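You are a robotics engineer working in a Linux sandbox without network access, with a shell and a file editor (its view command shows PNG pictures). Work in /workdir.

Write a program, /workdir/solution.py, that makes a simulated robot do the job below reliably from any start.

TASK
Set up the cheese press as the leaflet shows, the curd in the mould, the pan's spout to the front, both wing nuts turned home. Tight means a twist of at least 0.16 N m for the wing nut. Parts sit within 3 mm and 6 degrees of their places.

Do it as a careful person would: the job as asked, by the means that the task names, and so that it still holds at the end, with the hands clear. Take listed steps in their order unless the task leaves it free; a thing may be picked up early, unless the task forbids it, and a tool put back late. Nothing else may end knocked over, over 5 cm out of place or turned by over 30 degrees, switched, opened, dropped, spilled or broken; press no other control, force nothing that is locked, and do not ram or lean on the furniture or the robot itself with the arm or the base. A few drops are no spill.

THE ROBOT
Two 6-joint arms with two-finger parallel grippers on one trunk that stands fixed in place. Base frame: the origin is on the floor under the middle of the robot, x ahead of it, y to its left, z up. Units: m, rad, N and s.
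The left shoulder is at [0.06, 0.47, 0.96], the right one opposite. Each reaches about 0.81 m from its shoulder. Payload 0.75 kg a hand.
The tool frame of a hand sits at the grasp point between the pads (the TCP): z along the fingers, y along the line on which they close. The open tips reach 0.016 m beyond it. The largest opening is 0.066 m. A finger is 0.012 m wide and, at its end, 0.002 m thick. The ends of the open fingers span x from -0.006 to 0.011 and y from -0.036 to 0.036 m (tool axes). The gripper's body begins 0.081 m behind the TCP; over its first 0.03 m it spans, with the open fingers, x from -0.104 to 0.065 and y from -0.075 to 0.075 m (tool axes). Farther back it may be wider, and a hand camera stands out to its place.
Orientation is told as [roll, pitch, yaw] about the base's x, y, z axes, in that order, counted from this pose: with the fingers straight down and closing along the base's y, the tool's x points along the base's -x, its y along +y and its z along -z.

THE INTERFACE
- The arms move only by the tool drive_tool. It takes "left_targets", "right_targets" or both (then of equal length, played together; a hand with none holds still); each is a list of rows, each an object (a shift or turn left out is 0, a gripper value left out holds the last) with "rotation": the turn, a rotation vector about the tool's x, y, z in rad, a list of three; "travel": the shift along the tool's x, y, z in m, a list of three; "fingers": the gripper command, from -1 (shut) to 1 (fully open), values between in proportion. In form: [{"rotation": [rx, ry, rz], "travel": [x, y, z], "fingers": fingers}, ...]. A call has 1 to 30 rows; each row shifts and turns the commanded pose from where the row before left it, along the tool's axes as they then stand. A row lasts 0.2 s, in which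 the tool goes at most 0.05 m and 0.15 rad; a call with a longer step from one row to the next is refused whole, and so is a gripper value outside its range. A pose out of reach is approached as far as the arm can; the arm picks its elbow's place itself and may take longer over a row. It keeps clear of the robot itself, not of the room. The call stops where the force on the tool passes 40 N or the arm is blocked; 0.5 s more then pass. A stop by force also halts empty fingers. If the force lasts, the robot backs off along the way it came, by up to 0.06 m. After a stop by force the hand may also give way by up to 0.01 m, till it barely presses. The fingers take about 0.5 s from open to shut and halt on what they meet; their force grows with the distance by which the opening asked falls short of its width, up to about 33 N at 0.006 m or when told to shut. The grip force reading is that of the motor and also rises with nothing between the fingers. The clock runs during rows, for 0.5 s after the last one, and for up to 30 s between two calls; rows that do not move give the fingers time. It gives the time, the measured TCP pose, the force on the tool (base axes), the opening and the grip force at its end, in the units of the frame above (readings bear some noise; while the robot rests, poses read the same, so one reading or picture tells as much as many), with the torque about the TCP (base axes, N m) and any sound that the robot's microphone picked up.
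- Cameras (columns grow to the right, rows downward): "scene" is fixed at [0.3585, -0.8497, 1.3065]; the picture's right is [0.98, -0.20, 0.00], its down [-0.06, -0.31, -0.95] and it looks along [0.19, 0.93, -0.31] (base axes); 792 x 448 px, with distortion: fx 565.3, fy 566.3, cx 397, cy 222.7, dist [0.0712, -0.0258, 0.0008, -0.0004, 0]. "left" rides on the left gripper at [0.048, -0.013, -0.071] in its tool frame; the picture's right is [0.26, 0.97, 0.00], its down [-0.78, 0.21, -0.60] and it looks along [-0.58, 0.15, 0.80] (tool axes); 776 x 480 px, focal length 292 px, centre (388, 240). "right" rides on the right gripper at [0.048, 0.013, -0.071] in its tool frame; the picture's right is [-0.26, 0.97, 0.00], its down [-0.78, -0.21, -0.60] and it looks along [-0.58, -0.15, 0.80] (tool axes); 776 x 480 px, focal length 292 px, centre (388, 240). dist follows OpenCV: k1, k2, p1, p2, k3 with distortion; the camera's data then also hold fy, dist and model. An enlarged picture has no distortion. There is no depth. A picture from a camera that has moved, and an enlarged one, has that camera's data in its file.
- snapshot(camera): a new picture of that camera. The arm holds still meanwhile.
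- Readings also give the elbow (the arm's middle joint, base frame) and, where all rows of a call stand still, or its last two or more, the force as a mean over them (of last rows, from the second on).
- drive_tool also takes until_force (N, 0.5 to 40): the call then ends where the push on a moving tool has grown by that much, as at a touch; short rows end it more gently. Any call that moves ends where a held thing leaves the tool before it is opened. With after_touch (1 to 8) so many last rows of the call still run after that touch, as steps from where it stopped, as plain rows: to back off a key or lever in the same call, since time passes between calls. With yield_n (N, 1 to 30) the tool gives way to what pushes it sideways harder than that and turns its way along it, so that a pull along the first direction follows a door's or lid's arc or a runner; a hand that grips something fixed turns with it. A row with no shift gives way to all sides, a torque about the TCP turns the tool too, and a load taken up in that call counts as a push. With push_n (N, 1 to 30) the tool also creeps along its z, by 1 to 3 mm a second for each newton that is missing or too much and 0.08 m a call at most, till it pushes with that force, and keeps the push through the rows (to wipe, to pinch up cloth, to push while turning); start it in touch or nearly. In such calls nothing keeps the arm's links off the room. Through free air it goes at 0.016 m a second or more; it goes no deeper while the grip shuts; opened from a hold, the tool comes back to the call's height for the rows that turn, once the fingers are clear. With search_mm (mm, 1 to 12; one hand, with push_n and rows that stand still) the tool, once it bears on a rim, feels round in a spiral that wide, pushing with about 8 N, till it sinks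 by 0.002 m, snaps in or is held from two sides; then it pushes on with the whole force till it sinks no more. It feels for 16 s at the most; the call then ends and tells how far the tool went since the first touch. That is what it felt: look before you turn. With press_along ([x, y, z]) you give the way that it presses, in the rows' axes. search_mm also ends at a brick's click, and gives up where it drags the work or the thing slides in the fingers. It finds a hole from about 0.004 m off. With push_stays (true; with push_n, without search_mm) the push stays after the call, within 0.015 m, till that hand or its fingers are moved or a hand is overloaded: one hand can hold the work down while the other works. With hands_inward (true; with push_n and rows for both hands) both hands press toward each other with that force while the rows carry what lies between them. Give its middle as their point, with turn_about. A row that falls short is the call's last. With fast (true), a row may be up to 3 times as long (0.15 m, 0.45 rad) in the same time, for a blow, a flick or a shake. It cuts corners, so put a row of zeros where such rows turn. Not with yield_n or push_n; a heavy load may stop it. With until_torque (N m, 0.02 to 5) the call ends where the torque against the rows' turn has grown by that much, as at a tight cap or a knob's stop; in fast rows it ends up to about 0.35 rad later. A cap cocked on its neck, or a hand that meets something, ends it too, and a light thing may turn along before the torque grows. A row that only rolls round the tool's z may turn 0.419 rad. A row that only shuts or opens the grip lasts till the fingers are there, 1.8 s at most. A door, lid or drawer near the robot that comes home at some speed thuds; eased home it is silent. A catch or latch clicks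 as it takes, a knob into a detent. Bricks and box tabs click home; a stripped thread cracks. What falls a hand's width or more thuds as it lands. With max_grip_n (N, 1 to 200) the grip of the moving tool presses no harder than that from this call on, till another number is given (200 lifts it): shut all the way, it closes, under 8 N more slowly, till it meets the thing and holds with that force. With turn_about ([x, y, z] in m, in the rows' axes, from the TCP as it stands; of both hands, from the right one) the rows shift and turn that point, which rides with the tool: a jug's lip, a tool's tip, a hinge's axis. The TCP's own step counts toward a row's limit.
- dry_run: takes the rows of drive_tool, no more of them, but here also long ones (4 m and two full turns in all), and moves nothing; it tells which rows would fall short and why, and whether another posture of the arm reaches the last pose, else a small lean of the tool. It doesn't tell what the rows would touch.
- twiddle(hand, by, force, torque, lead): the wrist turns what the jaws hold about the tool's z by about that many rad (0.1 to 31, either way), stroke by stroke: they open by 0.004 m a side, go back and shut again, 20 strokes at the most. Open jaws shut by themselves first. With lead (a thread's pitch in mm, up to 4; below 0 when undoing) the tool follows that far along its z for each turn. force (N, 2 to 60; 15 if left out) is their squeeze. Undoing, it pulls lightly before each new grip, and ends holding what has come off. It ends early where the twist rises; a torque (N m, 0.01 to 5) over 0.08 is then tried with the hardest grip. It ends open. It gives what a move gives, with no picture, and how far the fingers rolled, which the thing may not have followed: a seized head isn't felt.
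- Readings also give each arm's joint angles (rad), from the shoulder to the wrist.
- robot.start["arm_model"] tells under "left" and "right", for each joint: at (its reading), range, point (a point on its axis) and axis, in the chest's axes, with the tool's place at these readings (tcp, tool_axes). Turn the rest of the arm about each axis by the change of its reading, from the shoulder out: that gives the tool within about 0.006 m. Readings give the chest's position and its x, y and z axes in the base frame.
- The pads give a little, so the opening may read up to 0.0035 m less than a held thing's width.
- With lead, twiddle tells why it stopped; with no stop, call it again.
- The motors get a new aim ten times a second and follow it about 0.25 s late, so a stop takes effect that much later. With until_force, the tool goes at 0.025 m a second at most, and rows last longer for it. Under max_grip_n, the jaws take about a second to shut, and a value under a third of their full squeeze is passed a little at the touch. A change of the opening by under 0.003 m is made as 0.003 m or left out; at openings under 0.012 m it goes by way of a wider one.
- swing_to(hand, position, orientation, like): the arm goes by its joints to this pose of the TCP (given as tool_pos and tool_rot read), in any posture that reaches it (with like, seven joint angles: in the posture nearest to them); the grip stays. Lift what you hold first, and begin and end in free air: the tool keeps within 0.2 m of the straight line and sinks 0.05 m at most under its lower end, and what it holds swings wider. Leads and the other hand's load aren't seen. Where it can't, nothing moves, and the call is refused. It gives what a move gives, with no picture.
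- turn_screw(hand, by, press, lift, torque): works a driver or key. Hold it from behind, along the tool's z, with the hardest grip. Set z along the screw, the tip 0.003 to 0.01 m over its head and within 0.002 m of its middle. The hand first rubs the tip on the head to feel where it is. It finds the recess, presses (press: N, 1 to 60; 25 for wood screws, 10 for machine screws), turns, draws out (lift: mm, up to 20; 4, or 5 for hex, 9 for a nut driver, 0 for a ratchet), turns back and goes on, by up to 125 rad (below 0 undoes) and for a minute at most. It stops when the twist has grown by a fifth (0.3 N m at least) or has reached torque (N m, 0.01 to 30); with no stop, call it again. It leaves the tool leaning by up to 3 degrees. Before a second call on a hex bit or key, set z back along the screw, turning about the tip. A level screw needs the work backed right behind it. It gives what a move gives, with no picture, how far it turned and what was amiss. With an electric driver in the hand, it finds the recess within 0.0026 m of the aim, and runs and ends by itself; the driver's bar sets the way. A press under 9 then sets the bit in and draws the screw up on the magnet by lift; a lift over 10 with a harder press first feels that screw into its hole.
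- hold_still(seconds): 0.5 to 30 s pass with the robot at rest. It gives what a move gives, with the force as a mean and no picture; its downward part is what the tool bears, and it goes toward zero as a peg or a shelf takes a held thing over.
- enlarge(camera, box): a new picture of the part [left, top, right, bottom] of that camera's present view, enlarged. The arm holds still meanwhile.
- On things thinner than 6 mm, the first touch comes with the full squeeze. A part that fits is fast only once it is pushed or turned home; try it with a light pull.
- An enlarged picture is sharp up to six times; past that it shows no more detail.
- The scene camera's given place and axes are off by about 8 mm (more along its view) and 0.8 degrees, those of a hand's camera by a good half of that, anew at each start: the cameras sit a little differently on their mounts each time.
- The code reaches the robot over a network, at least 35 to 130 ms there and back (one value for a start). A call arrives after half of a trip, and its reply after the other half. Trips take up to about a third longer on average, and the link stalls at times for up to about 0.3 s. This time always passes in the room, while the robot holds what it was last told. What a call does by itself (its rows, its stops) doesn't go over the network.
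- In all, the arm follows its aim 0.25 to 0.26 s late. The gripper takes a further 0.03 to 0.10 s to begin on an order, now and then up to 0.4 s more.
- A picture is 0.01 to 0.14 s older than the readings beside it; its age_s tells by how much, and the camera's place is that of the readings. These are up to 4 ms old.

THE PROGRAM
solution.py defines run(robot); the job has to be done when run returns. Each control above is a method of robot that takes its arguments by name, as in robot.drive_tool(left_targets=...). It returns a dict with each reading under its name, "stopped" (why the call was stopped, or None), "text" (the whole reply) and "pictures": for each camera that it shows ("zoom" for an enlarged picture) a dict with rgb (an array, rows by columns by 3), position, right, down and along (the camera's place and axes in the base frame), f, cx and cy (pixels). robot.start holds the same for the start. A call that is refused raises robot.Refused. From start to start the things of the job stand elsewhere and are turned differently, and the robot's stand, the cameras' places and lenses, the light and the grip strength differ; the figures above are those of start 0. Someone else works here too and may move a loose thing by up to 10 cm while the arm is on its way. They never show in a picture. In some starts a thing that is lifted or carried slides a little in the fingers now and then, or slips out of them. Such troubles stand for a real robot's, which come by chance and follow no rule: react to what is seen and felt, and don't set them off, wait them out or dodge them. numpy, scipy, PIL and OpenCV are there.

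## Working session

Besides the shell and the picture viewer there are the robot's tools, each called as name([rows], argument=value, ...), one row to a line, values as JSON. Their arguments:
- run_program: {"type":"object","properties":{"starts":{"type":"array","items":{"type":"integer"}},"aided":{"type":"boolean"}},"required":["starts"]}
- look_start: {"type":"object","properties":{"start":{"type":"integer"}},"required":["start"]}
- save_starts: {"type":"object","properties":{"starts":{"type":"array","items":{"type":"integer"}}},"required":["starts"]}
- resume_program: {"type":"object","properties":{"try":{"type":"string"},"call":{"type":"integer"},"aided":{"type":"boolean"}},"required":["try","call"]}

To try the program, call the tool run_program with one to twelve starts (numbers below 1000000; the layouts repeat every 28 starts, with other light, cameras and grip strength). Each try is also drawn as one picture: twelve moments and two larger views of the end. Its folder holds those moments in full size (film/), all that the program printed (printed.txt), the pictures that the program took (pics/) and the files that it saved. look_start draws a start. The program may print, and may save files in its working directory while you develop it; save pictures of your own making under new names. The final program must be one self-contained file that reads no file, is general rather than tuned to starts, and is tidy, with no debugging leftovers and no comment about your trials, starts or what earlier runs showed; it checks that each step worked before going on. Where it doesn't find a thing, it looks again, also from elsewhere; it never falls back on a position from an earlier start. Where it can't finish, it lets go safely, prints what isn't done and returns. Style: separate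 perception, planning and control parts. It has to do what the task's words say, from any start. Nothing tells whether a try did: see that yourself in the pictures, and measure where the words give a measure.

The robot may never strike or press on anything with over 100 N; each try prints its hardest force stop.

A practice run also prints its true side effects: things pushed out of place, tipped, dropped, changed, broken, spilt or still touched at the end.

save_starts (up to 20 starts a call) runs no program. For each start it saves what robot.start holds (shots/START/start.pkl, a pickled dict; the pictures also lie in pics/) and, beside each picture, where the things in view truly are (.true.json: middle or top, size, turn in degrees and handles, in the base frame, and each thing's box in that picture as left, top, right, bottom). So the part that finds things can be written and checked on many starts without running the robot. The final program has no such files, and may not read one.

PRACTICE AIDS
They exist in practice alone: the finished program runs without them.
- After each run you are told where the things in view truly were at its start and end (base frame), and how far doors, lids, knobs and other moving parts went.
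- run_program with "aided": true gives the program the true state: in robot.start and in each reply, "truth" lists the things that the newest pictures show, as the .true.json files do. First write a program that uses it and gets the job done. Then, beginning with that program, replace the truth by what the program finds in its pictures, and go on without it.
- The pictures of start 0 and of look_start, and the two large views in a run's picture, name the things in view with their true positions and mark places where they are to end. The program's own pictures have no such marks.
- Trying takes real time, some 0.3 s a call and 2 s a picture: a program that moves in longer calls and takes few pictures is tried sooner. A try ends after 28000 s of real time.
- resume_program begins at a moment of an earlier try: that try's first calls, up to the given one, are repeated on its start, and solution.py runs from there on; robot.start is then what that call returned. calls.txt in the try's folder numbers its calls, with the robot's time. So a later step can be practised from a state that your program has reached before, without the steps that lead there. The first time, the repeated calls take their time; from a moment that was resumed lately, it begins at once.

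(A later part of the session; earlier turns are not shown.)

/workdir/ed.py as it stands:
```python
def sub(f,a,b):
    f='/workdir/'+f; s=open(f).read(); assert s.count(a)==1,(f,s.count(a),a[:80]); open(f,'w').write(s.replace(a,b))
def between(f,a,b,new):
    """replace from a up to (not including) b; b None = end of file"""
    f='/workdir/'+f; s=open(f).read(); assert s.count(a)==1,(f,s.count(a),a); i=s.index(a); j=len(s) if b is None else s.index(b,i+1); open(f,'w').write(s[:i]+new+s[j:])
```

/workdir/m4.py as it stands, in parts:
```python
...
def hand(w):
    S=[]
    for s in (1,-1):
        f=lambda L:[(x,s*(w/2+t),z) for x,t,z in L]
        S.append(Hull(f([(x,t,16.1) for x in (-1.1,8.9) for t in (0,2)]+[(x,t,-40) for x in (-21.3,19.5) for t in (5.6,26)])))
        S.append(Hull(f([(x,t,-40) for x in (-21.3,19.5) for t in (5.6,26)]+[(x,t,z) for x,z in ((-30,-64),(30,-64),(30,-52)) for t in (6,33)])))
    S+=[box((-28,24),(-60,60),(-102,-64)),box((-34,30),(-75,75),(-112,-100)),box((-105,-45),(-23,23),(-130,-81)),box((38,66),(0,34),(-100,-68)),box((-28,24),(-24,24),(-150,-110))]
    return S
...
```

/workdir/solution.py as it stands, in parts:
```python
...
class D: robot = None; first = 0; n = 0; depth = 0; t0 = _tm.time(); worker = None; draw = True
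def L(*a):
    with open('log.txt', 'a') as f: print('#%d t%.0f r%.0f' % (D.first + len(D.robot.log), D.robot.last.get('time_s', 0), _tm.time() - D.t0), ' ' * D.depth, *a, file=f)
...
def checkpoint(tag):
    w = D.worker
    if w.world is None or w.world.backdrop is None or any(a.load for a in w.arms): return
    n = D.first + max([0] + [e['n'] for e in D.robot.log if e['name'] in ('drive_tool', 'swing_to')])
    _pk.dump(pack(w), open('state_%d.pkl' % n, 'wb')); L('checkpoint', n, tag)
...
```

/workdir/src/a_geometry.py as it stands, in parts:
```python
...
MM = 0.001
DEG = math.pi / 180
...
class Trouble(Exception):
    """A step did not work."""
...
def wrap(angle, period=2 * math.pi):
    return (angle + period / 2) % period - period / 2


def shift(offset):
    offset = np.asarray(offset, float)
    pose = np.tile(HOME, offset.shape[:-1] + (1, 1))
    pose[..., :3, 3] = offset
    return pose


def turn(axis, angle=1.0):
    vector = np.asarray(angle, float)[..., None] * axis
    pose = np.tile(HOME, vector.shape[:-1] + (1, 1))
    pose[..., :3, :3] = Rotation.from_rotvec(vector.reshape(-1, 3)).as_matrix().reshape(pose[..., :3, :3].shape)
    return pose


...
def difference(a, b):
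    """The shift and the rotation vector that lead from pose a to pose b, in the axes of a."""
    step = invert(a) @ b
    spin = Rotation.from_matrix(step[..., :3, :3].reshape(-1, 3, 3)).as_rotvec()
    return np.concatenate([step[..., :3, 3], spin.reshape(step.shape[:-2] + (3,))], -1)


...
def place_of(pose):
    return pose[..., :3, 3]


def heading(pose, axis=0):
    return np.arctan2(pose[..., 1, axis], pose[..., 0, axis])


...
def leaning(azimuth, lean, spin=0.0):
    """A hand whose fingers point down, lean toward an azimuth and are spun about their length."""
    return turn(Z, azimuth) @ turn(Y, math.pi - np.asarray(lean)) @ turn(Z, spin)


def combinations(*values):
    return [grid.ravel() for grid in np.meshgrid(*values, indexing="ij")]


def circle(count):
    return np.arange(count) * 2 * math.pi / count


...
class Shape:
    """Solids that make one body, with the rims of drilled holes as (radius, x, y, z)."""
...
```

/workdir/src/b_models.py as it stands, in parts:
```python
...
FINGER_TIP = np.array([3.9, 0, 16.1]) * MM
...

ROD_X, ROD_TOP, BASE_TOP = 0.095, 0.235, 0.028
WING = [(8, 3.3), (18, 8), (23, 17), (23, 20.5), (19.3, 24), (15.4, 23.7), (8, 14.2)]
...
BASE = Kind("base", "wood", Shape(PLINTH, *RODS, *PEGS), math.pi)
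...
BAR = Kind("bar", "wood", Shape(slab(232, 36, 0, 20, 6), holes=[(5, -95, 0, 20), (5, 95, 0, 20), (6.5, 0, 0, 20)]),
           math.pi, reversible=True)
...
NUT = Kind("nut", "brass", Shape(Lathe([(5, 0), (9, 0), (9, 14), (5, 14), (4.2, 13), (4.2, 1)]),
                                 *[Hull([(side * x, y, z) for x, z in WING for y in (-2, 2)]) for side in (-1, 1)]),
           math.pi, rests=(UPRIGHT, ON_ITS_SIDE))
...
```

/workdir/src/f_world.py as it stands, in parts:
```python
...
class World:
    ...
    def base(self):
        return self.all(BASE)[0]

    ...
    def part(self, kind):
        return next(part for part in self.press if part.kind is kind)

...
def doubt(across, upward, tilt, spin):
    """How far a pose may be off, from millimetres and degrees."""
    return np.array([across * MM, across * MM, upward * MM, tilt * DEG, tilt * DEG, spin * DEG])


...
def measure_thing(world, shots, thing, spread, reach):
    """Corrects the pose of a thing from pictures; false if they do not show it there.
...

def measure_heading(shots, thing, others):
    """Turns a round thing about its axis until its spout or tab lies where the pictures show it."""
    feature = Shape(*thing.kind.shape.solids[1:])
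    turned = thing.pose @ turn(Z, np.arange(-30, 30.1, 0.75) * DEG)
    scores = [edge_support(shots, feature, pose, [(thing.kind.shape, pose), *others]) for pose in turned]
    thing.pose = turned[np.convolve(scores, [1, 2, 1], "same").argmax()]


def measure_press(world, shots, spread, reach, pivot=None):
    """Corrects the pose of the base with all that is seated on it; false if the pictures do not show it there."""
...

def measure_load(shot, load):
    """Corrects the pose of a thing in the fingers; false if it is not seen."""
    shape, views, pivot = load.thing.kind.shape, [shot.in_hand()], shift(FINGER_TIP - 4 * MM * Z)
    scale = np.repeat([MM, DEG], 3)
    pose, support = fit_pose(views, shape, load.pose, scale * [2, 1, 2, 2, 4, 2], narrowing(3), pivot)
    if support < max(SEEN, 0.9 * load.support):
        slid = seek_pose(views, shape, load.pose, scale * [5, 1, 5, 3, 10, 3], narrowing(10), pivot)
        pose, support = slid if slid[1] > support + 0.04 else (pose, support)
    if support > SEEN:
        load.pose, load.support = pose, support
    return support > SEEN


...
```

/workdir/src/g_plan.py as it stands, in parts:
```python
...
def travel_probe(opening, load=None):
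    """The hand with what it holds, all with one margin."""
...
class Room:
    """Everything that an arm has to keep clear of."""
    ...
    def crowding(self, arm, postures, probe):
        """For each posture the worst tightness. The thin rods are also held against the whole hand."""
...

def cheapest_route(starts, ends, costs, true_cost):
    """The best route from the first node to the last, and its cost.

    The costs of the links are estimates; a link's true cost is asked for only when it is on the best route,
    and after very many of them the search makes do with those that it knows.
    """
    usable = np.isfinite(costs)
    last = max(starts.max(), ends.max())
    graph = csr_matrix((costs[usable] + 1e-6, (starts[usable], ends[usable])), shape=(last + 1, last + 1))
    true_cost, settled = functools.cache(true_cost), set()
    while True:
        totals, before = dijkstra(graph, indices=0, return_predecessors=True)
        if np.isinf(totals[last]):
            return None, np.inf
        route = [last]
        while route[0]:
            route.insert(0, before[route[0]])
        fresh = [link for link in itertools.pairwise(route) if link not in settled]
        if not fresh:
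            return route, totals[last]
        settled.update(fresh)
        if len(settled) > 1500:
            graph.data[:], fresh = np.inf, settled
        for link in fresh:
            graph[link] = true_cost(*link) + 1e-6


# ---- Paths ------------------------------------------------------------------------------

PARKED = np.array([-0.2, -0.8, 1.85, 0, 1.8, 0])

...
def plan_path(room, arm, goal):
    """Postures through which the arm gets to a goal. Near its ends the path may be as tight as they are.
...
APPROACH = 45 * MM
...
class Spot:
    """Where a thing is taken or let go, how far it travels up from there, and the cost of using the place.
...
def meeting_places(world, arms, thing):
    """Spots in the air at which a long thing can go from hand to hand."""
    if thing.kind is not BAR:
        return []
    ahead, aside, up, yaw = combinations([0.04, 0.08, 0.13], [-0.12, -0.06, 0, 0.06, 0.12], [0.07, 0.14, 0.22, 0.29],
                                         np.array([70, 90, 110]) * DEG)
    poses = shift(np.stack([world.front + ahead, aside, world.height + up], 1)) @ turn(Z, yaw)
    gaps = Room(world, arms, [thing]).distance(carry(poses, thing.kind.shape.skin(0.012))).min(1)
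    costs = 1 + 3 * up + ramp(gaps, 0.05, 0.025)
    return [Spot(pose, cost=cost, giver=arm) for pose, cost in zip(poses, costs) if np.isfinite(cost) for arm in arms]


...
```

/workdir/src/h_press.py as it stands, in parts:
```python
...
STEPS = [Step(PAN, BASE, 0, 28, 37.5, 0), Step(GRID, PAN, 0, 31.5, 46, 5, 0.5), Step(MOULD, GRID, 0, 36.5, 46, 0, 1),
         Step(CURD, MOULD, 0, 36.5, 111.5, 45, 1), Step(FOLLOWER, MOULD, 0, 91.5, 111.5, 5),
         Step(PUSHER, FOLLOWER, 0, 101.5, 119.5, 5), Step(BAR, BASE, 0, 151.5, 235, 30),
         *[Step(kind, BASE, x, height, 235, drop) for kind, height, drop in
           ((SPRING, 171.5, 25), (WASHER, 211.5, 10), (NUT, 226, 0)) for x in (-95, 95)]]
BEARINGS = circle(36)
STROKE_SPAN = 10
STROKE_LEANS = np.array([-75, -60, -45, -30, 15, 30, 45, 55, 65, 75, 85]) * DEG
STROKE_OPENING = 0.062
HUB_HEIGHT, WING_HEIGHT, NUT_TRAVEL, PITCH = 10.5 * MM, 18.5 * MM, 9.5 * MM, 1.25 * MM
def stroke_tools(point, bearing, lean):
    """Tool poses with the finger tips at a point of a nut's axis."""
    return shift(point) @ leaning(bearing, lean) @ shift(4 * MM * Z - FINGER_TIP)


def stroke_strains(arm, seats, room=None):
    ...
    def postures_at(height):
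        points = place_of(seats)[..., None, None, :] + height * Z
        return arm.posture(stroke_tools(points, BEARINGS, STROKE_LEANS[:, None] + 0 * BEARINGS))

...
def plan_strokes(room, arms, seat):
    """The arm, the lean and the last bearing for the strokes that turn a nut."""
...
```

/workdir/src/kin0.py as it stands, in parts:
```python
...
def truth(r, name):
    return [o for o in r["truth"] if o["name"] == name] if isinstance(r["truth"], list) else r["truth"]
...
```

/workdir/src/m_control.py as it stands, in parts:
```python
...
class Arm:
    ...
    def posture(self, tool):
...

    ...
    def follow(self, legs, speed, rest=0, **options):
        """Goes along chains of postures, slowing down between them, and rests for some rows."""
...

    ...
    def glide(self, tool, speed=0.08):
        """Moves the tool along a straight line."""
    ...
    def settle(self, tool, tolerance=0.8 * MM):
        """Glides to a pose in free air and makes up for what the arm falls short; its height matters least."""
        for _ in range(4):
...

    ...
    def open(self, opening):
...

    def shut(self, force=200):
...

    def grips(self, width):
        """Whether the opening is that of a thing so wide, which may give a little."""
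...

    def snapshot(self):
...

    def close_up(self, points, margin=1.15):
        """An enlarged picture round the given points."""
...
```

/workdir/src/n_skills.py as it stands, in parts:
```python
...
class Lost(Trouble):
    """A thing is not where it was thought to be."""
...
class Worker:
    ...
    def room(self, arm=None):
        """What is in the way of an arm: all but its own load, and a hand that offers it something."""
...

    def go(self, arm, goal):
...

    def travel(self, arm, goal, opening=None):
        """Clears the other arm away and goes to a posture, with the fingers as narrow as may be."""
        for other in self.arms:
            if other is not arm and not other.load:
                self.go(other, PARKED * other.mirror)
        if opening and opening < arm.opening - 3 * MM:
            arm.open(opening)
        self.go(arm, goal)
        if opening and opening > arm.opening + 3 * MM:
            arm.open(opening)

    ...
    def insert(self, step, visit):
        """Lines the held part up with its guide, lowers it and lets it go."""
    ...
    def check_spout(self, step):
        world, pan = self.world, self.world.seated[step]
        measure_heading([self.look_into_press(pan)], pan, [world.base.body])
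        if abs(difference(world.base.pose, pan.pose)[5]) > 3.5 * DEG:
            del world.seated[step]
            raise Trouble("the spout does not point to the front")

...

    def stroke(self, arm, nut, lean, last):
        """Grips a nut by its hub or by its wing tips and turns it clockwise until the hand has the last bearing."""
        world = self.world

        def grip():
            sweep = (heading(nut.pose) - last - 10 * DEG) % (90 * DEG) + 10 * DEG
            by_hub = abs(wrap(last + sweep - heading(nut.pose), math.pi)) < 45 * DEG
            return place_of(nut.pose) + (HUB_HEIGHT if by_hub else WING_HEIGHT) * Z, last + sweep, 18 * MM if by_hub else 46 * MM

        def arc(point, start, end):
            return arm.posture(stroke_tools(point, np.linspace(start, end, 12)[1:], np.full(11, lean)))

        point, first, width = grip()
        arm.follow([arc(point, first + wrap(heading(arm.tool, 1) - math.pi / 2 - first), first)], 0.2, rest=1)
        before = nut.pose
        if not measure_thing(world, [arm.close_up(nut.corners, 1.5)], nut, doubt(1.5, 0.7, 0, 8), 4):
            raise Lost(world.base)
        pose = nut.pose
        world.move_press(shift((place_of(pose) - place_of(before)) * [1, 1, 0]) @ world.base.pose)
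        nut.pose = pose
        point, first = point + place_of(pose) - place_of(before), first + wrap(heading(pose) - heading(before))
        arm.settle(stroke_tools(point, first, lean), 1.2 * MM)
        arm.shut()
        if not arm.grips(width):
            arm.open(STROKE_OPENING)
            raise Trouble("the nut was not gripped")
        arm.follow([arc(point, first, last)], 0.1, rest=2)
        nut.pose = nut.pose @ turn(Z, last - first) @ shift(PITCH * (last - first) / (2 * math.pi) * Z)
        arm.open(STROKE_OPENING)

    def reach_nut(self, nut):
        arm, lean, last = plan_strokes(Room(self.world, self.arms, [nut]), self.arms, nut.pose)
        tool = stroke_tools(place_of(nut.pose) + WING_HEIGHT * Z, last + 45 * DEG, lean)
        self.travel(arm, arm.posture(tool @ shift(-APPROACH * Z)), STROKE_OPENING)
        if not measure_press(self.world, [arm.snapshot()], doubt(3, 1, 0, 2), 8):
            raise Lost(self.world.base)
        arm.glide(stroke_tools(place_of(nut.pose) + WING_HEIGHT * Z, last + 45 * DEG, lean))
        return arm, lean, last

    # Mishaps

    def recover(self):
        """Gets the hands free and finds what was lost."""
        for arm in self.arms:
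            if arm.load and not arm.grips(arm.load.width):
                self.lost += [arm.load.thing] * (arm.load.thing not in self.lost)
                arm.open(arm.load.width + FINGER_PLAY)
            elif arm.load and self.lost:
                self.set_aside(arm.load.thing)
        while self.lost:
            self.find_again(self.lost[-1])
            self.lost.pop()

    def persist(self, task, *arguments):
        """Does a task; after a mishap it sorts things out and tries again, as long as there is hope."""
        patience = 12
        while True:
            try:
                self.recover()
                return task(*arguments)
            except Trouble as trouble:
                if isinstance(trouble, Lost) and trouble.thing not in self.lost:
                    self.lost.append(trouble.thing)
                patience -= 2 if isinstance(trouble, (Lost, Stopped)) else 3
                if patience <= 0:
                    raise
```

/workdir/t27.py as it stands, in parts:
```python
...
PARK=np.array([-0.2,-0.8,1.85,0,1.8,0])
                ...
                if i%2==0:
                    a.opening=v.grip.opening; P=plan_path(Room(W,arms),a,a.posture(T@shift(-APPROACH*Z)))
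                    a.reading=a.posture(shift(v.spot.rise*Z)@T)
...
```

```bash
cd /workdir && python3 - <<'E'
from ed import *
sub('src/g_plan.py','''    """Spots in the air at which a long thing can go from hand to hand."""
    if thing.kind is not BAR:
        return []
''','''    """Where else a thing can go from hand to hand: the long bar in the air, a small thing on top of the seated bar."""
    if thing.kind is not BAR:
        along, yaw = combinations([-0.05, -0.027, 0.027, 0.05], circle(12)[:6 if thing.kind.period else 1])
        poses = world.base.pose @ shift(np.outer(along, X) + BAR_TOP * Z) @ turn(Z, yaw)
        return [Spot(pose, cost=3) for pose in poses if any(part.kind is BAR for part in world.press)]
''')
sub('src/b_models.py','ROD_X, ROD_TOP, BASE_TOP = 0.095, 0.235, 0.028','ROD_X, ROD_TOP, BASE_TOP, BAR_TOP = 0.095, 0.235, 0.028, 0.1715')
sub('src/n_skills.py','''        if opening and opening < arm.opening - 3 * MM:
            arm.open(opening)
''','''        if opening and opening < arm.opening - 3 * MM:
            if self.room(arm).crowding(arm, arm.q, travel_probe(opening)) > 1:
                self.go(arm, PARKED * arm.mirror)
            arm.open(opening)
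''')
sub('t27.py','''                    a.opening=v.grip.opening; P=''','''                    if v.grip.opening<a.opening-.003 and Room(W,arms).crowding(a,a.q,travel_probe(v.grip.opening))>1: plan_path(Room(W,arms),a,PARK*a.mirror); a.reading=PARK*a.mirror
                    a.opening=v.grip.opening; P=''')
E
grep -n BASE_TOP src/*.py | head; (timeout 570 python3 t27.py 5 14 7 8 10 11 > o1.txt &  timeout 570 python3 t27.py 0 12 13 15 16 18 > o2.txt; wait); grep -h "==\|TROUB\|AIR\|washer.*@" o1.txt o2.txt
```

```text
src/b_models.py:54:ROD_X, ROD_TOP, BASE_TOP, BAR_TOP = 0.095, 0.235, 0.028, 0.1715
== 5 base [0.53 0.13] -83 -> [0.41 0.13] -83 cost 0.0 front 0.32 5s
   bar ['r l43 c1.2', 'r l40@(35,-12) c0.7 AIR', 'l l-89@(35,-12) c0.6 AIR', 'l l-89 c0.7'] [3, 2, 3, 2] 3+2s
   washer ['r l0 c0.4', 'r l0@(39,-10) c2.0', 'l l50@(39,-10) c2.0', 'l l50 c0.4'] [1, 1, 2, 1] 21+1s
== 14 base [ 0.56 -0.08] -90 -> [ 0.46 -0.06] -90 cost 0.0 front 0.38 3s
   washer ['r l40 c0.4', 'r l40@(46,-9) c1.7', 'r l70@(46,-9) c1.7', 'r l70 c0.4'] [2, 3, 2, 2] 10+1s
== 7 base [ 0.44 -0.01] -5 -> [ 0.38 -0.01] -95 cost 0.0 front 0.28 2s
== 8 base [0.49 0.12] -89 -> [0.39 0.14] -104 cost 0.0 front 0.28 3s
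   washer ['r l10 c0.4', 'r l9@(35,-6) c1.3', 'l l40@(35,-6) c1.3', 'l l40 c0.4'] [1, 1, 3, 1] 27+2s
== 10 base [0.48 0.16] -154 -> [0.38 0.12] -94 cost 0.0 front 0.28 3s
   bar ['r l40 c1.5', 'r l40@(32,-6) c0.4 AIR', 'l l-89@(32,-6) c0.6 AIR', 'l l-89 c0.6'] [3, 1, 3, 2] 2+3s
   washer ['r l10 c0.4', 'r l9@(35,-7) c1.0', 'l l50@(35,-7) c1.0', 'l l50 c0.4'] [1, 1, 2, 1] 21+1s
== 11 base [0.53 0.09] 31 -> [0.47 0.09] 46 cost 0.0 front 0.33 2s
   washer ['r l30 c0.4', 'r l29@(37,-4) c1.7', 'l l50@(37,-4) c1.7', 'l l50 c0.4'] [1, 1, 2, 1] 17+3s
== 0 base [0.56 0.15] -113 -> [0.48 0.13] -98 cost 0.0 front 0.37 3s
   bar ['r l50 c1.7', 'r l50@(41,-12) c0.9 AIR', 'l l-89@(41,-12) c0.8 AIR', 'l l-89 c0.6'] [2, 1, 2, 2] 2+2s
   washer ['r l20 c0.4', 'r l20@(41,-3) c1.7', 'l l40@(41,-3) c1.7', 'l l40 c0.4'] [1, 1, 2, 1] 11+1s
   TROUBLE washer no way to bring the washer to its place 3 ['r l20 c0.4', 'r l20@(41,-3) c1.7', 'l l40@(41,-3) c1.7', 'l l40 c0.4'] 50s
== 12 base [ 0.52 -0.05] -1 -> [ 0.42 -0.07] -1 cost 0.0 front 0.28 2s
== 13 base [0.52 0.12] -67 -> [0.42 0.12] -82 cost 0.0 front 0.33 3s
   bar ['r l49 c0.6', 'r l50@(37,-12) c0.4 AIR', 'l l-89@(37,-12) c0.6 AIR', 'l l-89 c0.7'] [4, 1, 3, 3] 2+2s
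   washer ['r l40 c0.4', 'r l40@(36,-3) c1.7', 'l l50@(36,-3) c1.7', 'l l50 c0.4'] [1, 1, 3, 1] 16+1s
== 15 base [0.54 0.08] 17 -> [0.44 0.06] -72 cost 0.0 front 0.32 3s
   bar ['r l40 c0.4', 'r l40@(36,-12) c0.4 AIR', 'l l80@(36,-12) c0.5 AIR', 'l l80 c1.1'] [3, 2, 2, 1] 2+1s
   washer ['r l0 c0.4', 'r l0@(36,-11) c1.6', 'l l40@(36,-11) c1.6', 'l l40 c0.4'] [1, 2, 2, 1] 8+1s
== 16 base [0.43 0.14] 48 -> [0.41 0.14] 63 cost 0.0 front 0.28 3s
   bar ['r l49 c0.4', 'r l50@(31,12) c0.4 AIR', 'l l-89@(31,12) c0.6 AIR', 'l l-89 c0.6'] [4, 2, 4, 2] 2+2s
   washer ['r l10 c0.4', 'r l9@(38,-6) c0.9', 'l l50@(38,-6) c0.9', 'l l50 c0.4'] [1, 1, 3, 1] 32+2s
== 18 base [0.48 0.17] 170 -> [0.4  0.13] 80 cost 0.0 front 0.28 4s
   bar ['r l29 c0.4', 'r l30@(57,-22) c0.4', 'r l40@(57,-22) c0.4', 'r l40@(31,-12) c0.4 AIR', 'l l-89@(31,-12) c0.6 AIR', 'l l-89 c0.6'] [3, 1, 1, 1, 3, 2] 3+3s
   washer ['r l10 c0.4', 'r l9@(36,-5) c0.6', 'l l50@(36,-5) c0.7', 'l l50 c0.4'] [1, 1, 2, 1] 27+3s
```

```bash
cd /workdir && python3 - <<'E'
from ed import *
between('src/g_plan.py','def cheapest_route(','''

# ---- Paths ---''','''def cheapest_route(starts, ends, costs, true_cost):
    """A cheap route from the first node to the last, and its cost.

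    The costs of the links are estimates; a link's true cost is asked for only when it is on the most promising route.
    The longer the search takes, the more readily it makes do with the best route that it knows.
    """
    usable = np.isfinite(costs)
    last = max(starts.max(), ends.max())
    graph = csr_matrix((costs[usable] + 1e-6, (starts[usable], ends[usable])), shape=(last + 1, last + 1))
    true_cost, best, least = functools.cache(true_cost), None, np.inf
    for rounds in range(1500):
        totals, before = dijkstra(graph, indices=0, return_predecessors=True)
        if least <= totals[last] * (1 + rounds / 400):
            break
        route = [last]
        while route[0]:
            route.insert(0, before[route[0]])
        for link in itertools.pairwise(route):
            graph[link] = true_cost(*link) + 1e-6
        cost = sum(true_cost(*link) for link in itertools.pairwise(route))
        best, least = (route, cost) if cost < least else (best, least)
    return best, least
''')
sub('src/b_models.py','ROD_X, ROD_TOP, BASE_TOP, BAR_TOP = 0.095, 0.235, 0.028, 0.1715','ROD_X, ROD_TOP, BAR_TOP = 0.095, 0.235, 0.1715')
E
(timeout 570 python3 t27.py 0 19 20 21 22 23 > o1.txt &  timeout 570 python3 t27.py 8 24 25 26 27 > o2.txt; wait); grep -h "==\|TROUB\|AIR\|washer.*@" o1.txt o2.txt
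```

```text
== 0 base [0.56 0.15] -113 -> [0.48 0.13] -98 cost 0.0 front 0.37 4s
   bar ['r l50 c1.7', 'r l50@(41,-12) c0.9 AIR', 'l l-89@(41,-12) c0.8 AIR', 'l l-89 c0.6'] [2, 1, 2, 2] 3+1s
   washer ['r l20 c0.4', 'r l20@(41,-3) c1.7', 'l l50@(41,-3) c1.7', 'l l50 c0.4'] [1, 1, 3, 1] 7+1s
   washer ['r l30 c0.4', 'r l30@(41,-3) c1.6', 'l l50@(41,-3) c1.7', 'l l50 c0.4'] [1, 1, 2, 1] 65+1s
== 19 base [0.56 0.13] 156 -> [0.48 0.11] 81 cost 0.0 front 0.38 3s
   bar ['r l49 c1.2', 'r l50@(41,-6) c0.4 AIR', 'l l80@(41,-6) c1.3 AIR', 'l l80 c0.9'] [2, 4, 2, 1] 2+1s
   washer ['r l20 c0.4', 'r l20@(43,-4) c1.6', 'l l30@(43,-4) c2.8', 'l l30 c0.5'] [1, 2, 2, 1] 7+1s
== 20 base [0.48 0.07] 96 -> [0.42 0.07] 81 cost 0.0 front 0.28 3s
   bar ['r l20 c0.4', 'r l20@(51,-25) c0.4', 'r l40@(51,-25) c0.9', 'r l40@(31,12) c0.4 AIR', 'l l80@(31,12) c0.6 AIR', 'l l80 c0.9'] [1, 1, 1, 2, 2, 1] 2+1s
   washer ['r l-9 c0.4', 'r l-9@(36,-13) c1.2', 'l l50@(36,-13) c1.2', 'l l50 c0.4'] [1, 1, 2, 1] 12+1s
== 21 base [0.54 0.11] 26 -> [0.38 0.11] 86 cost 0.0 front 0.28 3s
   bar ['r l39 c0.4', 'r l40@(31,-6) c0.4 AIR', 'l l-89@(31,-6) c0.6 AIR', 'l l-89 c0.6'] [2, 2, 2, 2] 2+2s
   washer ['r l0 c0.4', 'r l0@(35,-7) c0.9', 'l l50@(35,-7) c0.9', 'l l50 c0.4'] [1, 2, 3, 1] 9+1s
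== 22 base [0.44 0.14] -62 -> [0.4  0.12] -107 cost 0.0 front 0.28 3s
   bar ['r l39 c0.4', 'r l40@(31,-6) c0.4 AIR', 'l l-89@(31,-6) c0.6 AIR', 'l l-89 c0.6'] [2, 1, 2, 2] 2+2s
   washer ['r l0 c0.4', 'r l0@(31,-4) c1.7', 'l l40@(31,-4) c1.7', 'l l40 c0.4'] [1, 2, 2, 1] 16+2s
== 23 base [ 0.44 -0.07] -2 -> [ 0.4  -0.07] -2 cost 0.0 front 0.28 2s
== 8 base [0.49 0.12] -89 -> [0.39 0.14] -104 cost 0.0 front 0.28 5s
   washer ['r l20 c0.4', 'r l20@(37,-6) c1.4', 'l l50@(37,-6) c1.4', 'l l50 c0.4'] [1, 1, 2, 1] 10+2s
== 24 base [0.53 0.05] -21 -> [ 0.37 -0.01] -96 cost 0.0 front 0.28 3s
== 25 base [0.45 0.02] 155 -> [ 0.39 -0.04] 95 cost 0.0 front 0.28 3s
== 26 base [ 0.44 -0.01] 100 -> [ 0.44 -0.01] 100 cost 0.0 front 0.33 2s
   bar ['r l40 c0.4', 'r l40@(37,12) c0.4 AIR', 'l l80@(37,12) c0.6 AIR', 'l l80 c1.0'] [2, 3, 2, 2] 2+2s
== 27 base [0.51 0.05] -176 -> [0.37 0.03] 93 cost 0.0 front 0.28 3s
```

```bash
cd /workdir && cat src/c_vision.py; cat exp/harness.txt; cat exp/f1.py; cat src/tap.txt
```

```text
# ======================================================================================
# PERCEPTION
# ======================================================================================

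class View:
    """A picture and the pose of the camera that took it."""

    def __init__(self, picture, pose):
        self.rgb = np.ascontiguousarray(picture["rgb"], np.uint8)
        self.focal, self.centre = picture["f"], np.array([picture["cx"], picture["cy"]]) - PIXEL_CENTRE
        self.size = np.array(self.rgb.shape[1::-1])
        self.pose = pose
        self.blockers = []
        self._blurred = {}

    @property
    def eye(self):
        return place_of(self.pose)

    def project(self, points):
        local = carry(invert(self.pose), points)
        depth = np.maximum(local[..., 2], 1e-3)
        return local[..., :2] / depth[..., None] * self.focal + self.centre, depth

    def rays(self, pixels):
        flat = (pixels - self.centre) / self.focal
        return np.concatenate([flat, np.ones_like(flat[..., :1])], -1) @ self.pose[:3, :3].T

    def on_level(self, pixels, height):
        rays = self.rays(pixels)
        return self.eye + rays * (height - self.eye[2]) / np.minimum(rays[..., 2:], -1e-3)

    def frames(self, pixels, margin=2):
        return ((pixels >= margin) & (pixels < self.size - 1 - margin)).all(-1)

    def shows(self, points, bodies=()):
        """Which points lie in the picture with neither the fingers nor a body in front."""
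        shown = self.frames(self.project(points)[0])
        for shape, pose in itertools.chain(self.blockers, bodies):
            if shown.any():
                eye = carry(invert(pose), self.eye)
                rays = (points[shown] - self.eye) @ pose[:3, :3]
                shown[shown] = shape.entry(eye, rays) > 1 - 0.6 * MM / norm(rays, axis=1)
        return shown

    def colours(self, pixels, blur=1.0):
        """The colours at a table of pixels."""
        level = max(0, round(2 * math.log2(blur)))
        if level not in self._blurred:
            self._blurred[level] = cv2.GaussianBlur(np.float32(self.rgb), (0, 0), 0.7 * 2 ** (level / 2))
        return cv2.remap(self._blurred[level], np.float32(pixels), None, cv2.INTER_LINEAR,
                         borderMode=cv2.BORDER_REPLICATE)


def blank_view(pose):
    """What a hand camera would frame from a pose."""
    return View({"rgb": np.zeros((*PICTURE_SIZE[::-1], 3), np.uint8), "f": FOCAL_LENGTH,
                 "cx": PICTURE_SIZE[0] / 2, "cy": PICTURE_SIZE[1] / 2}, pose)


TONES = np.float32([[0.2, 0.3, 0.1], [1.5, -1.5, 0], [0, 1.2, -1.2]]).T
PIXEL_CENTRE = 0.5


# ---- Fitting a shape's edges to pictures ----------------------------------------------

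@dataclass
class EdgeTrace:
    """Contrast across the expected edges of a body, sampled along their normals."""
    gain: np.ndarray
    stride: np.ndarray
    contrast: np.ndarray
    weight: np.ndarray

    SAMPLES = 9

    def peaks(self):
        """Where contrast peaks (in strides off the expected edge), and how strongly."""
        before, here, after = self.contrast[:, :-2], self.contrast[:, 1:-1], self.contrast[:, 2:]
        peak = (here > before) & (here >= after)
        offset = np.where(peak, 0.5 * (before - after) / np.minimum(before - 2 * here + after, -1e-9), 0)
        return np.arange(1 - self.SAMPLES, self.SAMPLES) + offset, peak * here ** 2 / (here ** 2 + 0.05 ** 2)


def visible_edges(view, shape, pose, others=(), step=None):
    eye = carry(invert(pose), view.eye)
    step = step or min(shape.radius / 20, max(0.1, norm(eye - shape.centre) - shape.radius) * 12 / view.focal)
    points, directions = shape.edges(eye, step)
    points, directions = carry(pose, points), directions @ pose[:3, :3].T
    shown = view.shows(points, [(shape, pose), *others])
    return points[shown], directions[shown]


def trace_edges(view, points, directions, pivot, reach):
    pixels, depth = view.project(points)
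    tangent = view.project(points + 0.1 * MM * directions)[0] - pixels
    weight = np.minimum(1, norm(tangent, axis=1) * depth / (0.1 * MM * view.focal))
    tangent = unit(tangent)
    normal = tangent[:, ::-1] * [1, -1]
    stride = max(0.7, reach * view.focal / np.median(depth) / (EdgeTrace.SAMPLES - 1))
    across = np.arange(-EdgeTrace.SAMPLES - 1, EdgeTrace.SAMPLES + 2) * stride
    table = pixels[:, None] + across[:, None] * normal[:, None]
    colours = np.array([view.colours(table + k * max(1.5, stride) * tangent[:, None], stride) for k in (-1, 0, 1)])
    left, middle, right = colours / np.exp(np.log(colours[1] + 20).mean(1, keepdims=True)) @ TONES
    mean = (left + middle + right) / 3
    contrast = norm(mean[:, 2:] - mean[:, :-2], axis=2) - 0.5 * norm(left - right, axis=2)[:, 1:-1]
    local = np.c_[normal * view.focal, -(normal * (pixels - view.centre)).sum(1)] / depth[:, None]
    pull = local @ view.pose[:3, :3].T / stride
    gain = np.c_[pull, np.cross(points - place_of(pivot), pull)].reshape(-1, 2, 3) @ pivot[:3, :3]
    return EdgeTrace(gain.reshape(-1, 6), stride * depth / view.focal, np.maximum(contrast, 0), weight)


def trace_body(views, shape, pose, pivot, reach, others=(), step=None):
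    traces = []
    for view in views:
        points, directions = visible_edges(view, shape, pose, others, step)
        if len(points) > 5:
            traces.append(vars(trace_edges(view, points, directions, pivot, reach)).values())
    return EdgeTrace(*joined(traces)) if traces else None


def matched_edges(trace, step, tolerance):
    """For each point the offset of the most likely edge, and the trust in it."""
    offsets, strength = trace.peaks()
    likelihood = strength * np.exp(-0.5 * ((offsets - (trace.gain @ step)[:, None]) / tolerance) ** 2)
    best = likelihood.argmax(1)[:, None]
    return np.take_along_axis(offsets, best, 1)[:, 0], np.take_along_axis(likelihood, best, 1)[:, 0] * trace.weight


def best_jump(trace, spread):
    """The one of many trial steps that lays the most edges on contrast."""
    limit = np.minimum(2.5 * spread, (trace.SAMPLES - 1) / np.maximum(np.percentile(abs(trace.gain), 90, axis=0), 1e-9))
    trials = np.random.default_rng(0).uniform(-1, 1, (1200, 6)) * limit
    trials[:400] *= np.linspace(0, 1, 400)[:, None]
    keep = slice(None, None, 1 + len(trace.gain) // 600)
    worth = np.pad(trace.contrast[keep] / (trace.contrast[keep] + 0.1) * trace.weight[keep, None], ((0, 0), (1, 1)))
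    column = np.clip(np.rint(trials @ trace.gain[keep].T) + trace.SAMPLES + 1, 0, worth.shape[1] - 1).astype(int)
    return trials[worth[np.arange(len(worth)), column].sum(1).argmax()]


def fit_pose(views, shape, pose, spread, reaches, pivot=None, others=()):
    """Moves a body until its edges lie on those in the pictures.

    The spread tells how far off the pose may be along and about the axes of the pivot; the reaches how
    far edges are looked for, round by round. Returns the pose and the share of edges that were found.
    """
    pivot = shift(carry(pose, shape.centre)) if pivot is None else pivot
    spread, held = np.maximum(spread, 1e-6), invert(pivot) @ pose
    total, support = np.zeros(6), 0.0
    for number, reach in enumerate(reaches):
        moved = pivot @ nudge(total)
        trace = trace_body(views, shape, moved @ held, moved, reach, others)
        if trace is None:
            return pose, 0.0
        step = best_jump(trace, spread) if number == 0 else np.zeros(6)
        for tolerance in (2.5, 2.0, 1.5, 1.2, 1.0):
            offset, trust = matched_edges(trace, step, tolerance)
            weighted = trace.gain.T * trust * min(60 / len(trust), 0.4)
            step = np.linalg.solve(weighted @ trace.gain + np.diag(spread ** -2), weighted @ offset - total / spread ** 2)
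        total = difference(pivot, moved @ nudge(step))
        support = matched_edges(trace, step, 1.2)[1].sum() / trace.weight.sum()
    return pivot @ nudge(total) @ held, support


def seek_pose(views, shape, pose, spread, reaches, pivot=None, others=()):
    """Like fit_pose; where that finds few edges, it is tried again from guesses round the first."""
    best = fit_pose(views, shape, pose, spread, reaches, pivot, others)
    if best[1] < 0.5 and reaches[0] > 5 * MM:
        pivot = shift(carry(pose, shape.centre)) if pivot is None else pivot
        for step in np.random.default_rng(0).choice([-1.5, 0, 1.5], (8, 6)) * spread:
            guess = pivot @ nudge(step) @ invert(pivot)
            other = fit_pose(views, shape, guess @ pose, spread, reaches, guess @ pivot, others)
            best = other if other[1] > best[1] + 0.04 else best
    return best

# ---- dev harness ----
import base64 as _b64, zlib as _zl, sys as _sys, os as _os
KINDS = {k.name: k for k in (BASE, PAN, GRID, MOULD, CURD, FOLLOWER, PUSHER, BAR, SPRING, WASHER, NUT, BOARD)}
TRUE_NAME = {'base': 'press base', 'pan': 'drip pan', 'grid': 'draining grid', 'mould': 'cheese mould', 'curd': 'wrapped curd', 'follower': 'follower disc', 'pusher': 'pusher block', 'bar': 'pressure bar', 'spring': 'press spring', 'washer': 'spring washer', 'nut': 'wing nut'}
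class D: robot = None; first = 0; n = 0; depth = 0; t0 = _tm.time(); worker = None; draw = True
def L(*a):
    with open('log.txt', 'a') as f: print('#%d t%.0f r%.0f' % (D.first + len(D.robot.log), D.robot.last.get('time_s', 0), _tm.time() - D.t0), ' ' * D.depth, *a, file=f)
def pack(w):
    W = w.world
    return dict(cal=[(a.offsets, a.mount) for a in w.arms], h=W.height, things=[(t.kind.name, t.pose) for t in W.things], fx=W.fixtures[0][1], front=W.front, side=W.side,
                bd=np.packbits(W.backdrop < 0), seated=[(STEPS.index(s), W.things.index(t)) for s, t in W.seated.items()])
def unpack(w, d):
    for a, (o, m) in zip(w.arms, d['cal']): a.offsets, a.mount = o, m
    W = w.world = World(d['h']); W.things = [Thing(KINDS[n], T) for n, T in d['things']]; W.fixtures = [(RESTS, d['fx']), (STAKES, d['fx'])]; W.front, W.side = d['front'], d['side']
    W.chart = Chart(*WORKPLACE, Survey.CELL); sh = W.chart.spots.shape[:2]; f = np.unpackbits(d['bd'])[:sh[0] * sh[1]].reshape(sh)
    W.backdrop = (distance_transform_edt(1 - f) - distance_transform_edt(f)) * W.chart.cell
    W.seated = {STEPS[i]: W.things[j] for i, j in d['seated']}
def checkpoint(tag):
    w = D.worker
    if w.world is None or w.world.backdrop is None or any(a.load for a in w.arms): return
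    n = D.first + max([0] + [e['n'] for e in D.robot.log if e['name'] in ('drive_tool', 'swing_to')])
    _pk.dump(pack(w), open('state_%d.pkl' % n, 'wb')); L('checkpoint', n, tag)
def _name(shape): return next((k.name for k in KINDS.values() if k.shape is shape), 'press' if isinstance(shape, Shape) else 'fingers')
_fit0, _seek0 = fit_pose, seek_pose
def fit_pose(*a, **k): return _logged(_fit0, *a, **k)
def seek_pose(*a, **k): return _logged(_seek0, *a, **k)
def _logged(_fit, views, shape, pose, spread, reaches, pivot=None, others=()):
    new, support = _fit(views, shape, pose, spread, reaches, pivot, others)
    caller = _sys._getframe(2).f_code.co_name
    if caller == 'seek_pose': return new, support
    if caller not in ('measure_afresh', 'calibrate_camera'):
        D.n += 1; c = place_of(pivot) if pivot is not None and caller != 'measure_load' else carry(pose, shape.centre)
        L('fit%d' % D.n, caller[8:], _name(shape), 'v%d sup %.2f' % (len(views), support), 'd', (carry(new @ invert(pose), c) - c) * 1e3, (pose[:3, :3] @ difference(pose, new)[3:] / DEG).round(1))
        if D.draw:
            v = views[-1]; im = v.rgb[..., ::-1].copy()
            for u in v.project(visible_edges(v, shape, new, others, None)[0])[0]: cv2.circle(im, (int(u[0] * 16), int(u[1] * 16)), 16, (255, 0, 255), -1, cv2.LINE_AA, 4)
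            cv2.putText(im, '%d %s %s %.2f' % (D.n, caller[8:], _name(shape), support), (5, 30), 0, 1, (0, 255, 255), 2)
            cv2.imwrite('fit%03d.jpg' % D.n, im, [cv2.IMWRITE_JPEG_QUALITY, 70])
    return new, support
def _say(x):
    if isinstance(x, Thing): return '%s%s t%d' % (x.kind.name, (x.centre * 1e3).round(), slant(x.pose) / DEG)
    if isinstance(x, Step): return 'step%d:%s' % (STEPS.index(x), x.kind.name)
    if isinstance(x, Arm): return x.side
    if isinstance(x, Pull): return '<%s rod %d %s>' % (x.arm.side, x.rod * 1e3, (x.travel[:2] * 1e3).round())
    if isinstance(x, Kind): return x.name
    if isinstance(x, Visit):
        T = x.spot.pose @ x.grip.tool
        return '<%s lean %d az %d at %s c%.1f%s>' % (x.arm.side, math.copysign(180 - slant(T) / DEG, -T[2, 0]), heading(T, 1) / DEG - 90, (place_of(x.spot.pose) * 1e3).round(), x.cost, ' FINAL' if x.spot.final else ' AIR' if x.spot.giver else '')
    if isinstance(x, (list, tuple)) and len(x) < 7: return '[' + ' '.join(map(_say, x)) + ']'
    if isinstance(x, np.ndarray): return '%s y%.0f' % ((place_of(x) * 1e3).round(), heading(x) / DEG) if x.shape == (4, 4) else str(x) if x.size < 7 else ''
    return '%.3g' % x if isinstance(x, (float, int)) else ''
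def _traced(f, mark=False):
    def g(*a, **k):
        if mark: checkpoint(f.__name__ + ' ' + ' '.join(map(_say, a)))
        planning = f.__name__.startswith('plan') or f.__name__ == 'lettering'
        if not planning: L(f.__name__, *map(_say, a))
        D.depth += 1; t = _tm.time()
        try: r = f(*a, **k)
        except Trouble as e: L('!!', f.__name__, type(e).__name__, e); raise
        finally: D.depth -= 1
        if planning: L(f.__name__, '->', _say(r), '%.0fs' % (_tm.time() - t))
        return r
    return g
for _n in TRACE_METHODS:
    if hasattr(Worker, _n): setattr(Worker, _n, _traced(getattr(Worker, _n), _n in MARKS))
for _n in 'plan_transfer plan_workplace plan_pull plan_strokes lettering'.split(): globals()[_n] = _traced(globals()[_n])
_settle = Arm.settle
def _s(a, tool, *r):
    n = len(D.robot.log); _settle(a, tool, *r); L('settle', len(D.robot.log) - n, (place_of(a.tool) - place_of(tool)) * 1e3)
Arm.settle = _s
_shut = Arm.shut
def _h(a, *r): _shut(a, *r); L('shut -> %.1f' % (a.opening * 1e3), 'F', a.force)
Arm.shut = _h
_winit = Worker.__init__
def _wi(w, robot): _winit(w, robot); D.worker = w
Worker.__init__ = _wi
def truth(kind): return [t for t in getattr(D.robot, 'truth_now', []) if t['name'] == TRUE_NAME[kind.name]]
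_final_run = globals().get('run')
def run(robot):
    D.robot = robot = Tap(robot)
    try:
        states = _pk.loads(_zl.decompress(_b64.b64decode(STATES)))
        if 'resume' in states:
            D.first = states['call']; w = Worker(robot); unpack(w, states['resume'])
            for a in w.arms: a.swing(a.q)
            main(w)
        elif states:
            s = min(states, key=lambda k: norm(np.array(k) - robot.start['pictures']['scene']['position']))
            w = Worker(robot); unpack(w, states[s])
            for a in w.arms:
                a.swing(np.r_[a.q[0], a.q[1] - 0.3, a.q[2:4], 1.9, a.q[5]]); a.go([PARKED * a.mirror])
            main(w)
        else: _final_run(robot)
    except Exception:
        print(''.join(_tb.format_exc().splitlines(True)[-8:])); L(_tb.format_exc())
    L('end'); robot.save()
def main(w):
    if not w.world.seated:
        w.persist(w.find_front)
        w.persist(w.place_base)
    for step in STEPS:
        if step not in w.world.seated: w.persist(w.fit, step)
    checkpoint('end')


# ---- development only ----
import pickle as _pk, time as _tm, traceback as _tb
class Tap:
    def __init__(s, robot):
        s._r = robot; s.start = robot.start; s.Refused = robot.Refused; s.log = []; s.last = robot.start; s.truth = {}; s._see(robot.start)
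    def _see(s, r):
        if r.get("truth"): s.truth_now = r["truth"]
    def __getattr__(s, name):
        f = getattr(s._r, name)
        def g(**kw):
            t = _tm.time(); r = f(**kw); s._see(r)
            e = {k: v for k, v in r.items() if k != "pictures"}
            e["pictures"] = {c: {k: v for k, v in p.items() if k != "rgb"} for c, p in r.get("pictures", {}).items()}
            e.update(n=len(s.log) + 1, name=name, kw=kw, real=_tm.time() - t, wall=t); s.log.append(e)
            if "time_s" in r: s.last = r
            return r
        return g
    def save(s): _pk.dump(s.log, open("log.pkl", "wb"))
np.set_printoptions(precision=2, suppress=True, linewidth=200)
```

```bash
cd /workdir && grep -n "def edge_support" -A 12 src/*.py && python3 - <<'E'
from ed import *
between('src/n_skills.py','    def stroke(self, arm, nut, lean, last):','''    # Mishaps''','''    def reach_nut(self, nut):
        """Puts an open hand round a nut; returns the arm, its lean and the bearing at which its strokes end."""
        arm, lean, last = plan_strokes(Room(self.world, self.arms, [nut]), self.arms, nut.pose)

        def tool():
            return stroke_tools(place_of(nut.pose) + WING_HEIGHT * Z, last + 45 * DEG, lean)

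        self.travel(arm, arm.posture(tool() @ shift(-APPROACH * Z)), STROKE_OPENING)
        if not measure_press(self.world, [arm.snapshot()], doubt(3, 1, 0, 2), 8):
            raise Lost(self.world.base)
        arm.glide(tool())
        self.watch_nut(arm, nut)
        return arm, lean, last

    def watch_nut(self, arm, nut):
        """Measures a nut on its rod; returns how far it lags behind the turns that it was given."""
        expected = heading(nut.pose)
        if not measure_nut(self.world, arm.close_up(nut.corners, 2), nut):
            raise Lost(self.world.base)
        return wrap(heading(nut.pose) - expected, math.pi)

    def face_nut(self, arm, nut, lean, last):
        """Swings the open hand round a nut to where the next stroke begins."""
        point, first, _ = nut_grip(nut.pose, last)
        now = first + wrap(heading(arm.tool, 1) - math.pi / 2 - first)
        arm.follow([arm.posture(stroke_tools(point, np.linspace(now, first, 12)[1:], lean))], 0.2, rest=1)

    def stroke(self, arm, nut, lean, last, squeeze, most=math.pi, **options):
        """Grips a nut by its hub or by its wing tips, turns it clockwise and lets it go."""
        point, first, width = nut_grip(nut.pose, last)
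        sweep = min(first - last, most)
        arm.settle(stroke_tools(point, first, lean), 1.2 * MM)
        arm.shut(squeeze)
        if not arm.grips(width):
            arm.open(STROKE_OPENING)
            raise Trouble("the nut was not gripped")
        arm.follow([arm.posture(stroke_tools(point, np.linspace(first, first - sweep, 12)[1:], lean))], 0.1, rest=2, **options)
        nut.pose = nut.pose @ turn(Z, -sweep) @ shift(-PITCH * sweep / (2 * math.pi) * Z)
        arm.open(STROKE_OPENING)

''')
sub('src/h_press.py','''    return shift(point) @ leaning(bearing, lean) @ shift(4 * MM * Z - FINGER_TIP)
''','''    return shift(point) @ leaning(bearing, lean + 0 * bearing) @ shift(4 * MM * Z - FINGER_TIP)


def nut_grip(pose, last):
    """The point, the bearing and the width at which a nut is gripped for a stroke: by its hub or by its wing tips."""
    first = last + (heading(pose) - last - 15 * DEG) % (90 * DEG) + 15 * DEG
    by_hub = abs(wrap(first - heading(pose), math.pi)) < 45 * DEG
    return place_of(pose) + (HUB_HEIGHT if by_hub else WING_HEIGHT) * Z, first, (18 if by_hub else 46) * MM
''')
sub('src/h_press.py','STROKE_LEANS[:, None] + 0 * BEARINGS))','STROKE_LEANS[:, None]))')
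sub('src/h_press.py','STROKE_SPAN = 10','STROKE_SPAN = 11')
sub('src/f_world.py','''def measure_heading(shots, thing, others):
    """Turns a round thing about its axis until its spout or tab lies where the pictures show it."""
    feature = Shape(*thing.kind.shape.solids[1:])
    turned = thing.pose @ turn(Z, np.arange(-30, 30.1, 0.75) * DEG)
''','''def measure_heading(shots, thing, others, span):
    """Turns a round thing about its axis until its spout, tab or wings lie where the pictures show them."""
    feature = Shape(*thing.kind.shape.solids[1:])
    turned = thing.pose @ turn(Z, np.linspace(-span, span, 73))
''')
sub('src/f_world.py','''def measure_load(shot, load):''','''def measure_nut(world, shot, nut):
    """Corrects the place of the press at one rod, and the height and heading of the nut on it."""
    if not measure_press(world, [shot], doubt(1.5, 1, 0, 0), 4):
        return False
    measure_heading([shot], nut, [], 90 * DEG)
    return measure_thing(world, [shot], nut, doubt(0.1, 0.7, 0, 3), 2)


def measure_load(shot, load):''')
sub('src/n_skills.py','pan, [world.base.body])','pan, [world.base.body], 27 * DEG)')
E
cat > exp/f2.py <<'E'
def tnut(nut):
    t = min(truth(NUT), key=lambda t: norm(np.array(t['centre']) - nut.centre), default=None); b = truth(BASE)
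    return t and 'true z %.1f yaw %.0f' % ((t['foot_top_z'][0] - (b[0]['foot_top_z'][0] if b else D.worker.world.height)) * 1e3, t['yaw'])
def run_down(w, step):
    nut = w.world.seated[step]; checkpoint('run_down')
    arm, lean, last = w.reach_nut(nut)
    for i in range(45):
        w.face_nut(arm, nut, lean, last); lag = w.watch_nut(arm, nut)
        h = difference(w.world.base.pose, nut.pose)[2] * 1e3
        L('nut h %.1f yaw %.0f lag %.0f' % (h, heading(nut.pose) / DEG, lag / DEG), tnut(nut))
        if h < 217.6 or (lag > 20 * DEG and h < 219): break
        w.stroke(arm, nut, lean, last, 8)
    arm.glide(arm.tool @ shift(-APPROACH * Z))
def main(w):
    if not w.world.seated:
        w.persist(w.find_front)
        w.persist(w.place_base)
    for step in STEPS:
        if step not in w.world.seated: w.persist(w.fit, step)
    for step in STEPS[-2:]: w.persist(run_down, w, step)
    checkpoint('end')
E
cat lg.py; python3 mk.py exp/f2.py 3 5 6 9
```

```text
src/e_search.py:32:def edge_support(views, shape, pose, others=()):
src/e_search.py-33-    trace = trace_body(views, shape, pose, pose, 2 * MM, others)
src/e_search.py-34-    return matched_edges(trace, np.zeros(6), 1.2)[1].sum() / trace.weight.sum() if trace else 0.0
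src/e_search.py-35-
src/e_search.py-36-
src/e_search.py-37-def stencil(shape, orientation, cell):
src/e_search.py-38-    """Weighs a shape's outline from above against a band round it."""
src/e_search.py-39-    half = math.ceil(shape.radius / cell) + 6
src/e_search.py-40-    spots = (np.indices((2 * half + 1,) * 2).reshape(2, -1).T - half) * cell
src/e_search.py-41-    rays = np.insert(spots, 2, -50, axis=1) @ orientation[:3, :3]
src/e_search.py-42-    inside = np.float32(np.isfinite(shape.entry(shape.centre + 50 * orientation[2, :3], rays))).reshape(2 * half + 1, -1)
src/e_search.py-43-    band = cv2.dilate(inside, np.ones((11, 11))) - cv2.dilate(inside, np.ones((3, 3)))
src/e_search.py-44-    return inside / inside.sum() - band / band.sum()
"""lg.py RUN [from [to]] [-a]: compact log"""
import sys,re
a=[x for x in sys.argv[1:] if x[0]!='-']; ALL='-a' in sys.argv; BRIEF='-b' in sys.argv
lo=int(a[1]) if len(a)>1 else 0; hi=int(a[2]) if len(a)>2 else 1e9
prev=None
for l in open('/workdir/runs/%s/log.txt'%a[0]):
    m=re.match(r'#(\d+) t(\d+) r(\d+) +(.*)',l)
    if not m: continue
    n,t,r,x=int(m[1]),m[2],m[3],m[4]
    if not lo<=n<=hi: continue
    x=re.sub(r'\[ +','[',re.sub(r' +',' ',x)); x=re.sub(r'(\d)\.([ \]])',r'\1\2',x)
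    f=re.match(r'fit(\d+) (\w*) (\w+) v(\d+) sup (\S+) d \[(.*?)\] \[(.*?)\]',x)
    if f:
        d=[float(v) for v in f[6].split()]; ro=[float(v) for v in f[7].split()]
        if BRIEF or not (ALL or float(f[5])<.4 or max(map(abs,d))>2.2 or max(map(abs,ro))>3): continue
        x='f%s %s %s %s %s | %s'%(f[1],f[2][:1],f[3],f[5][1:],' '.join('%.1f'%v for v in d),' '.join('%.0f'%v for v in ro))
        print(' ',x); continue
    if x.startswith(('settle','plan_transfer','shut','plan_pull')) and not ALL: continue
    if x.startswith('checkpoint'): continue
    if x.startswith('!!'):
        if x[-30:]==prev: continue
        prev=x[-30:]
    else: prev=None
    if BRIEF and x.startswith(('take','insert','drag','put_down','lettering')): continue
    print('#%d t%s r%s'%(n,t,r),x[:130])
2533 lines
```

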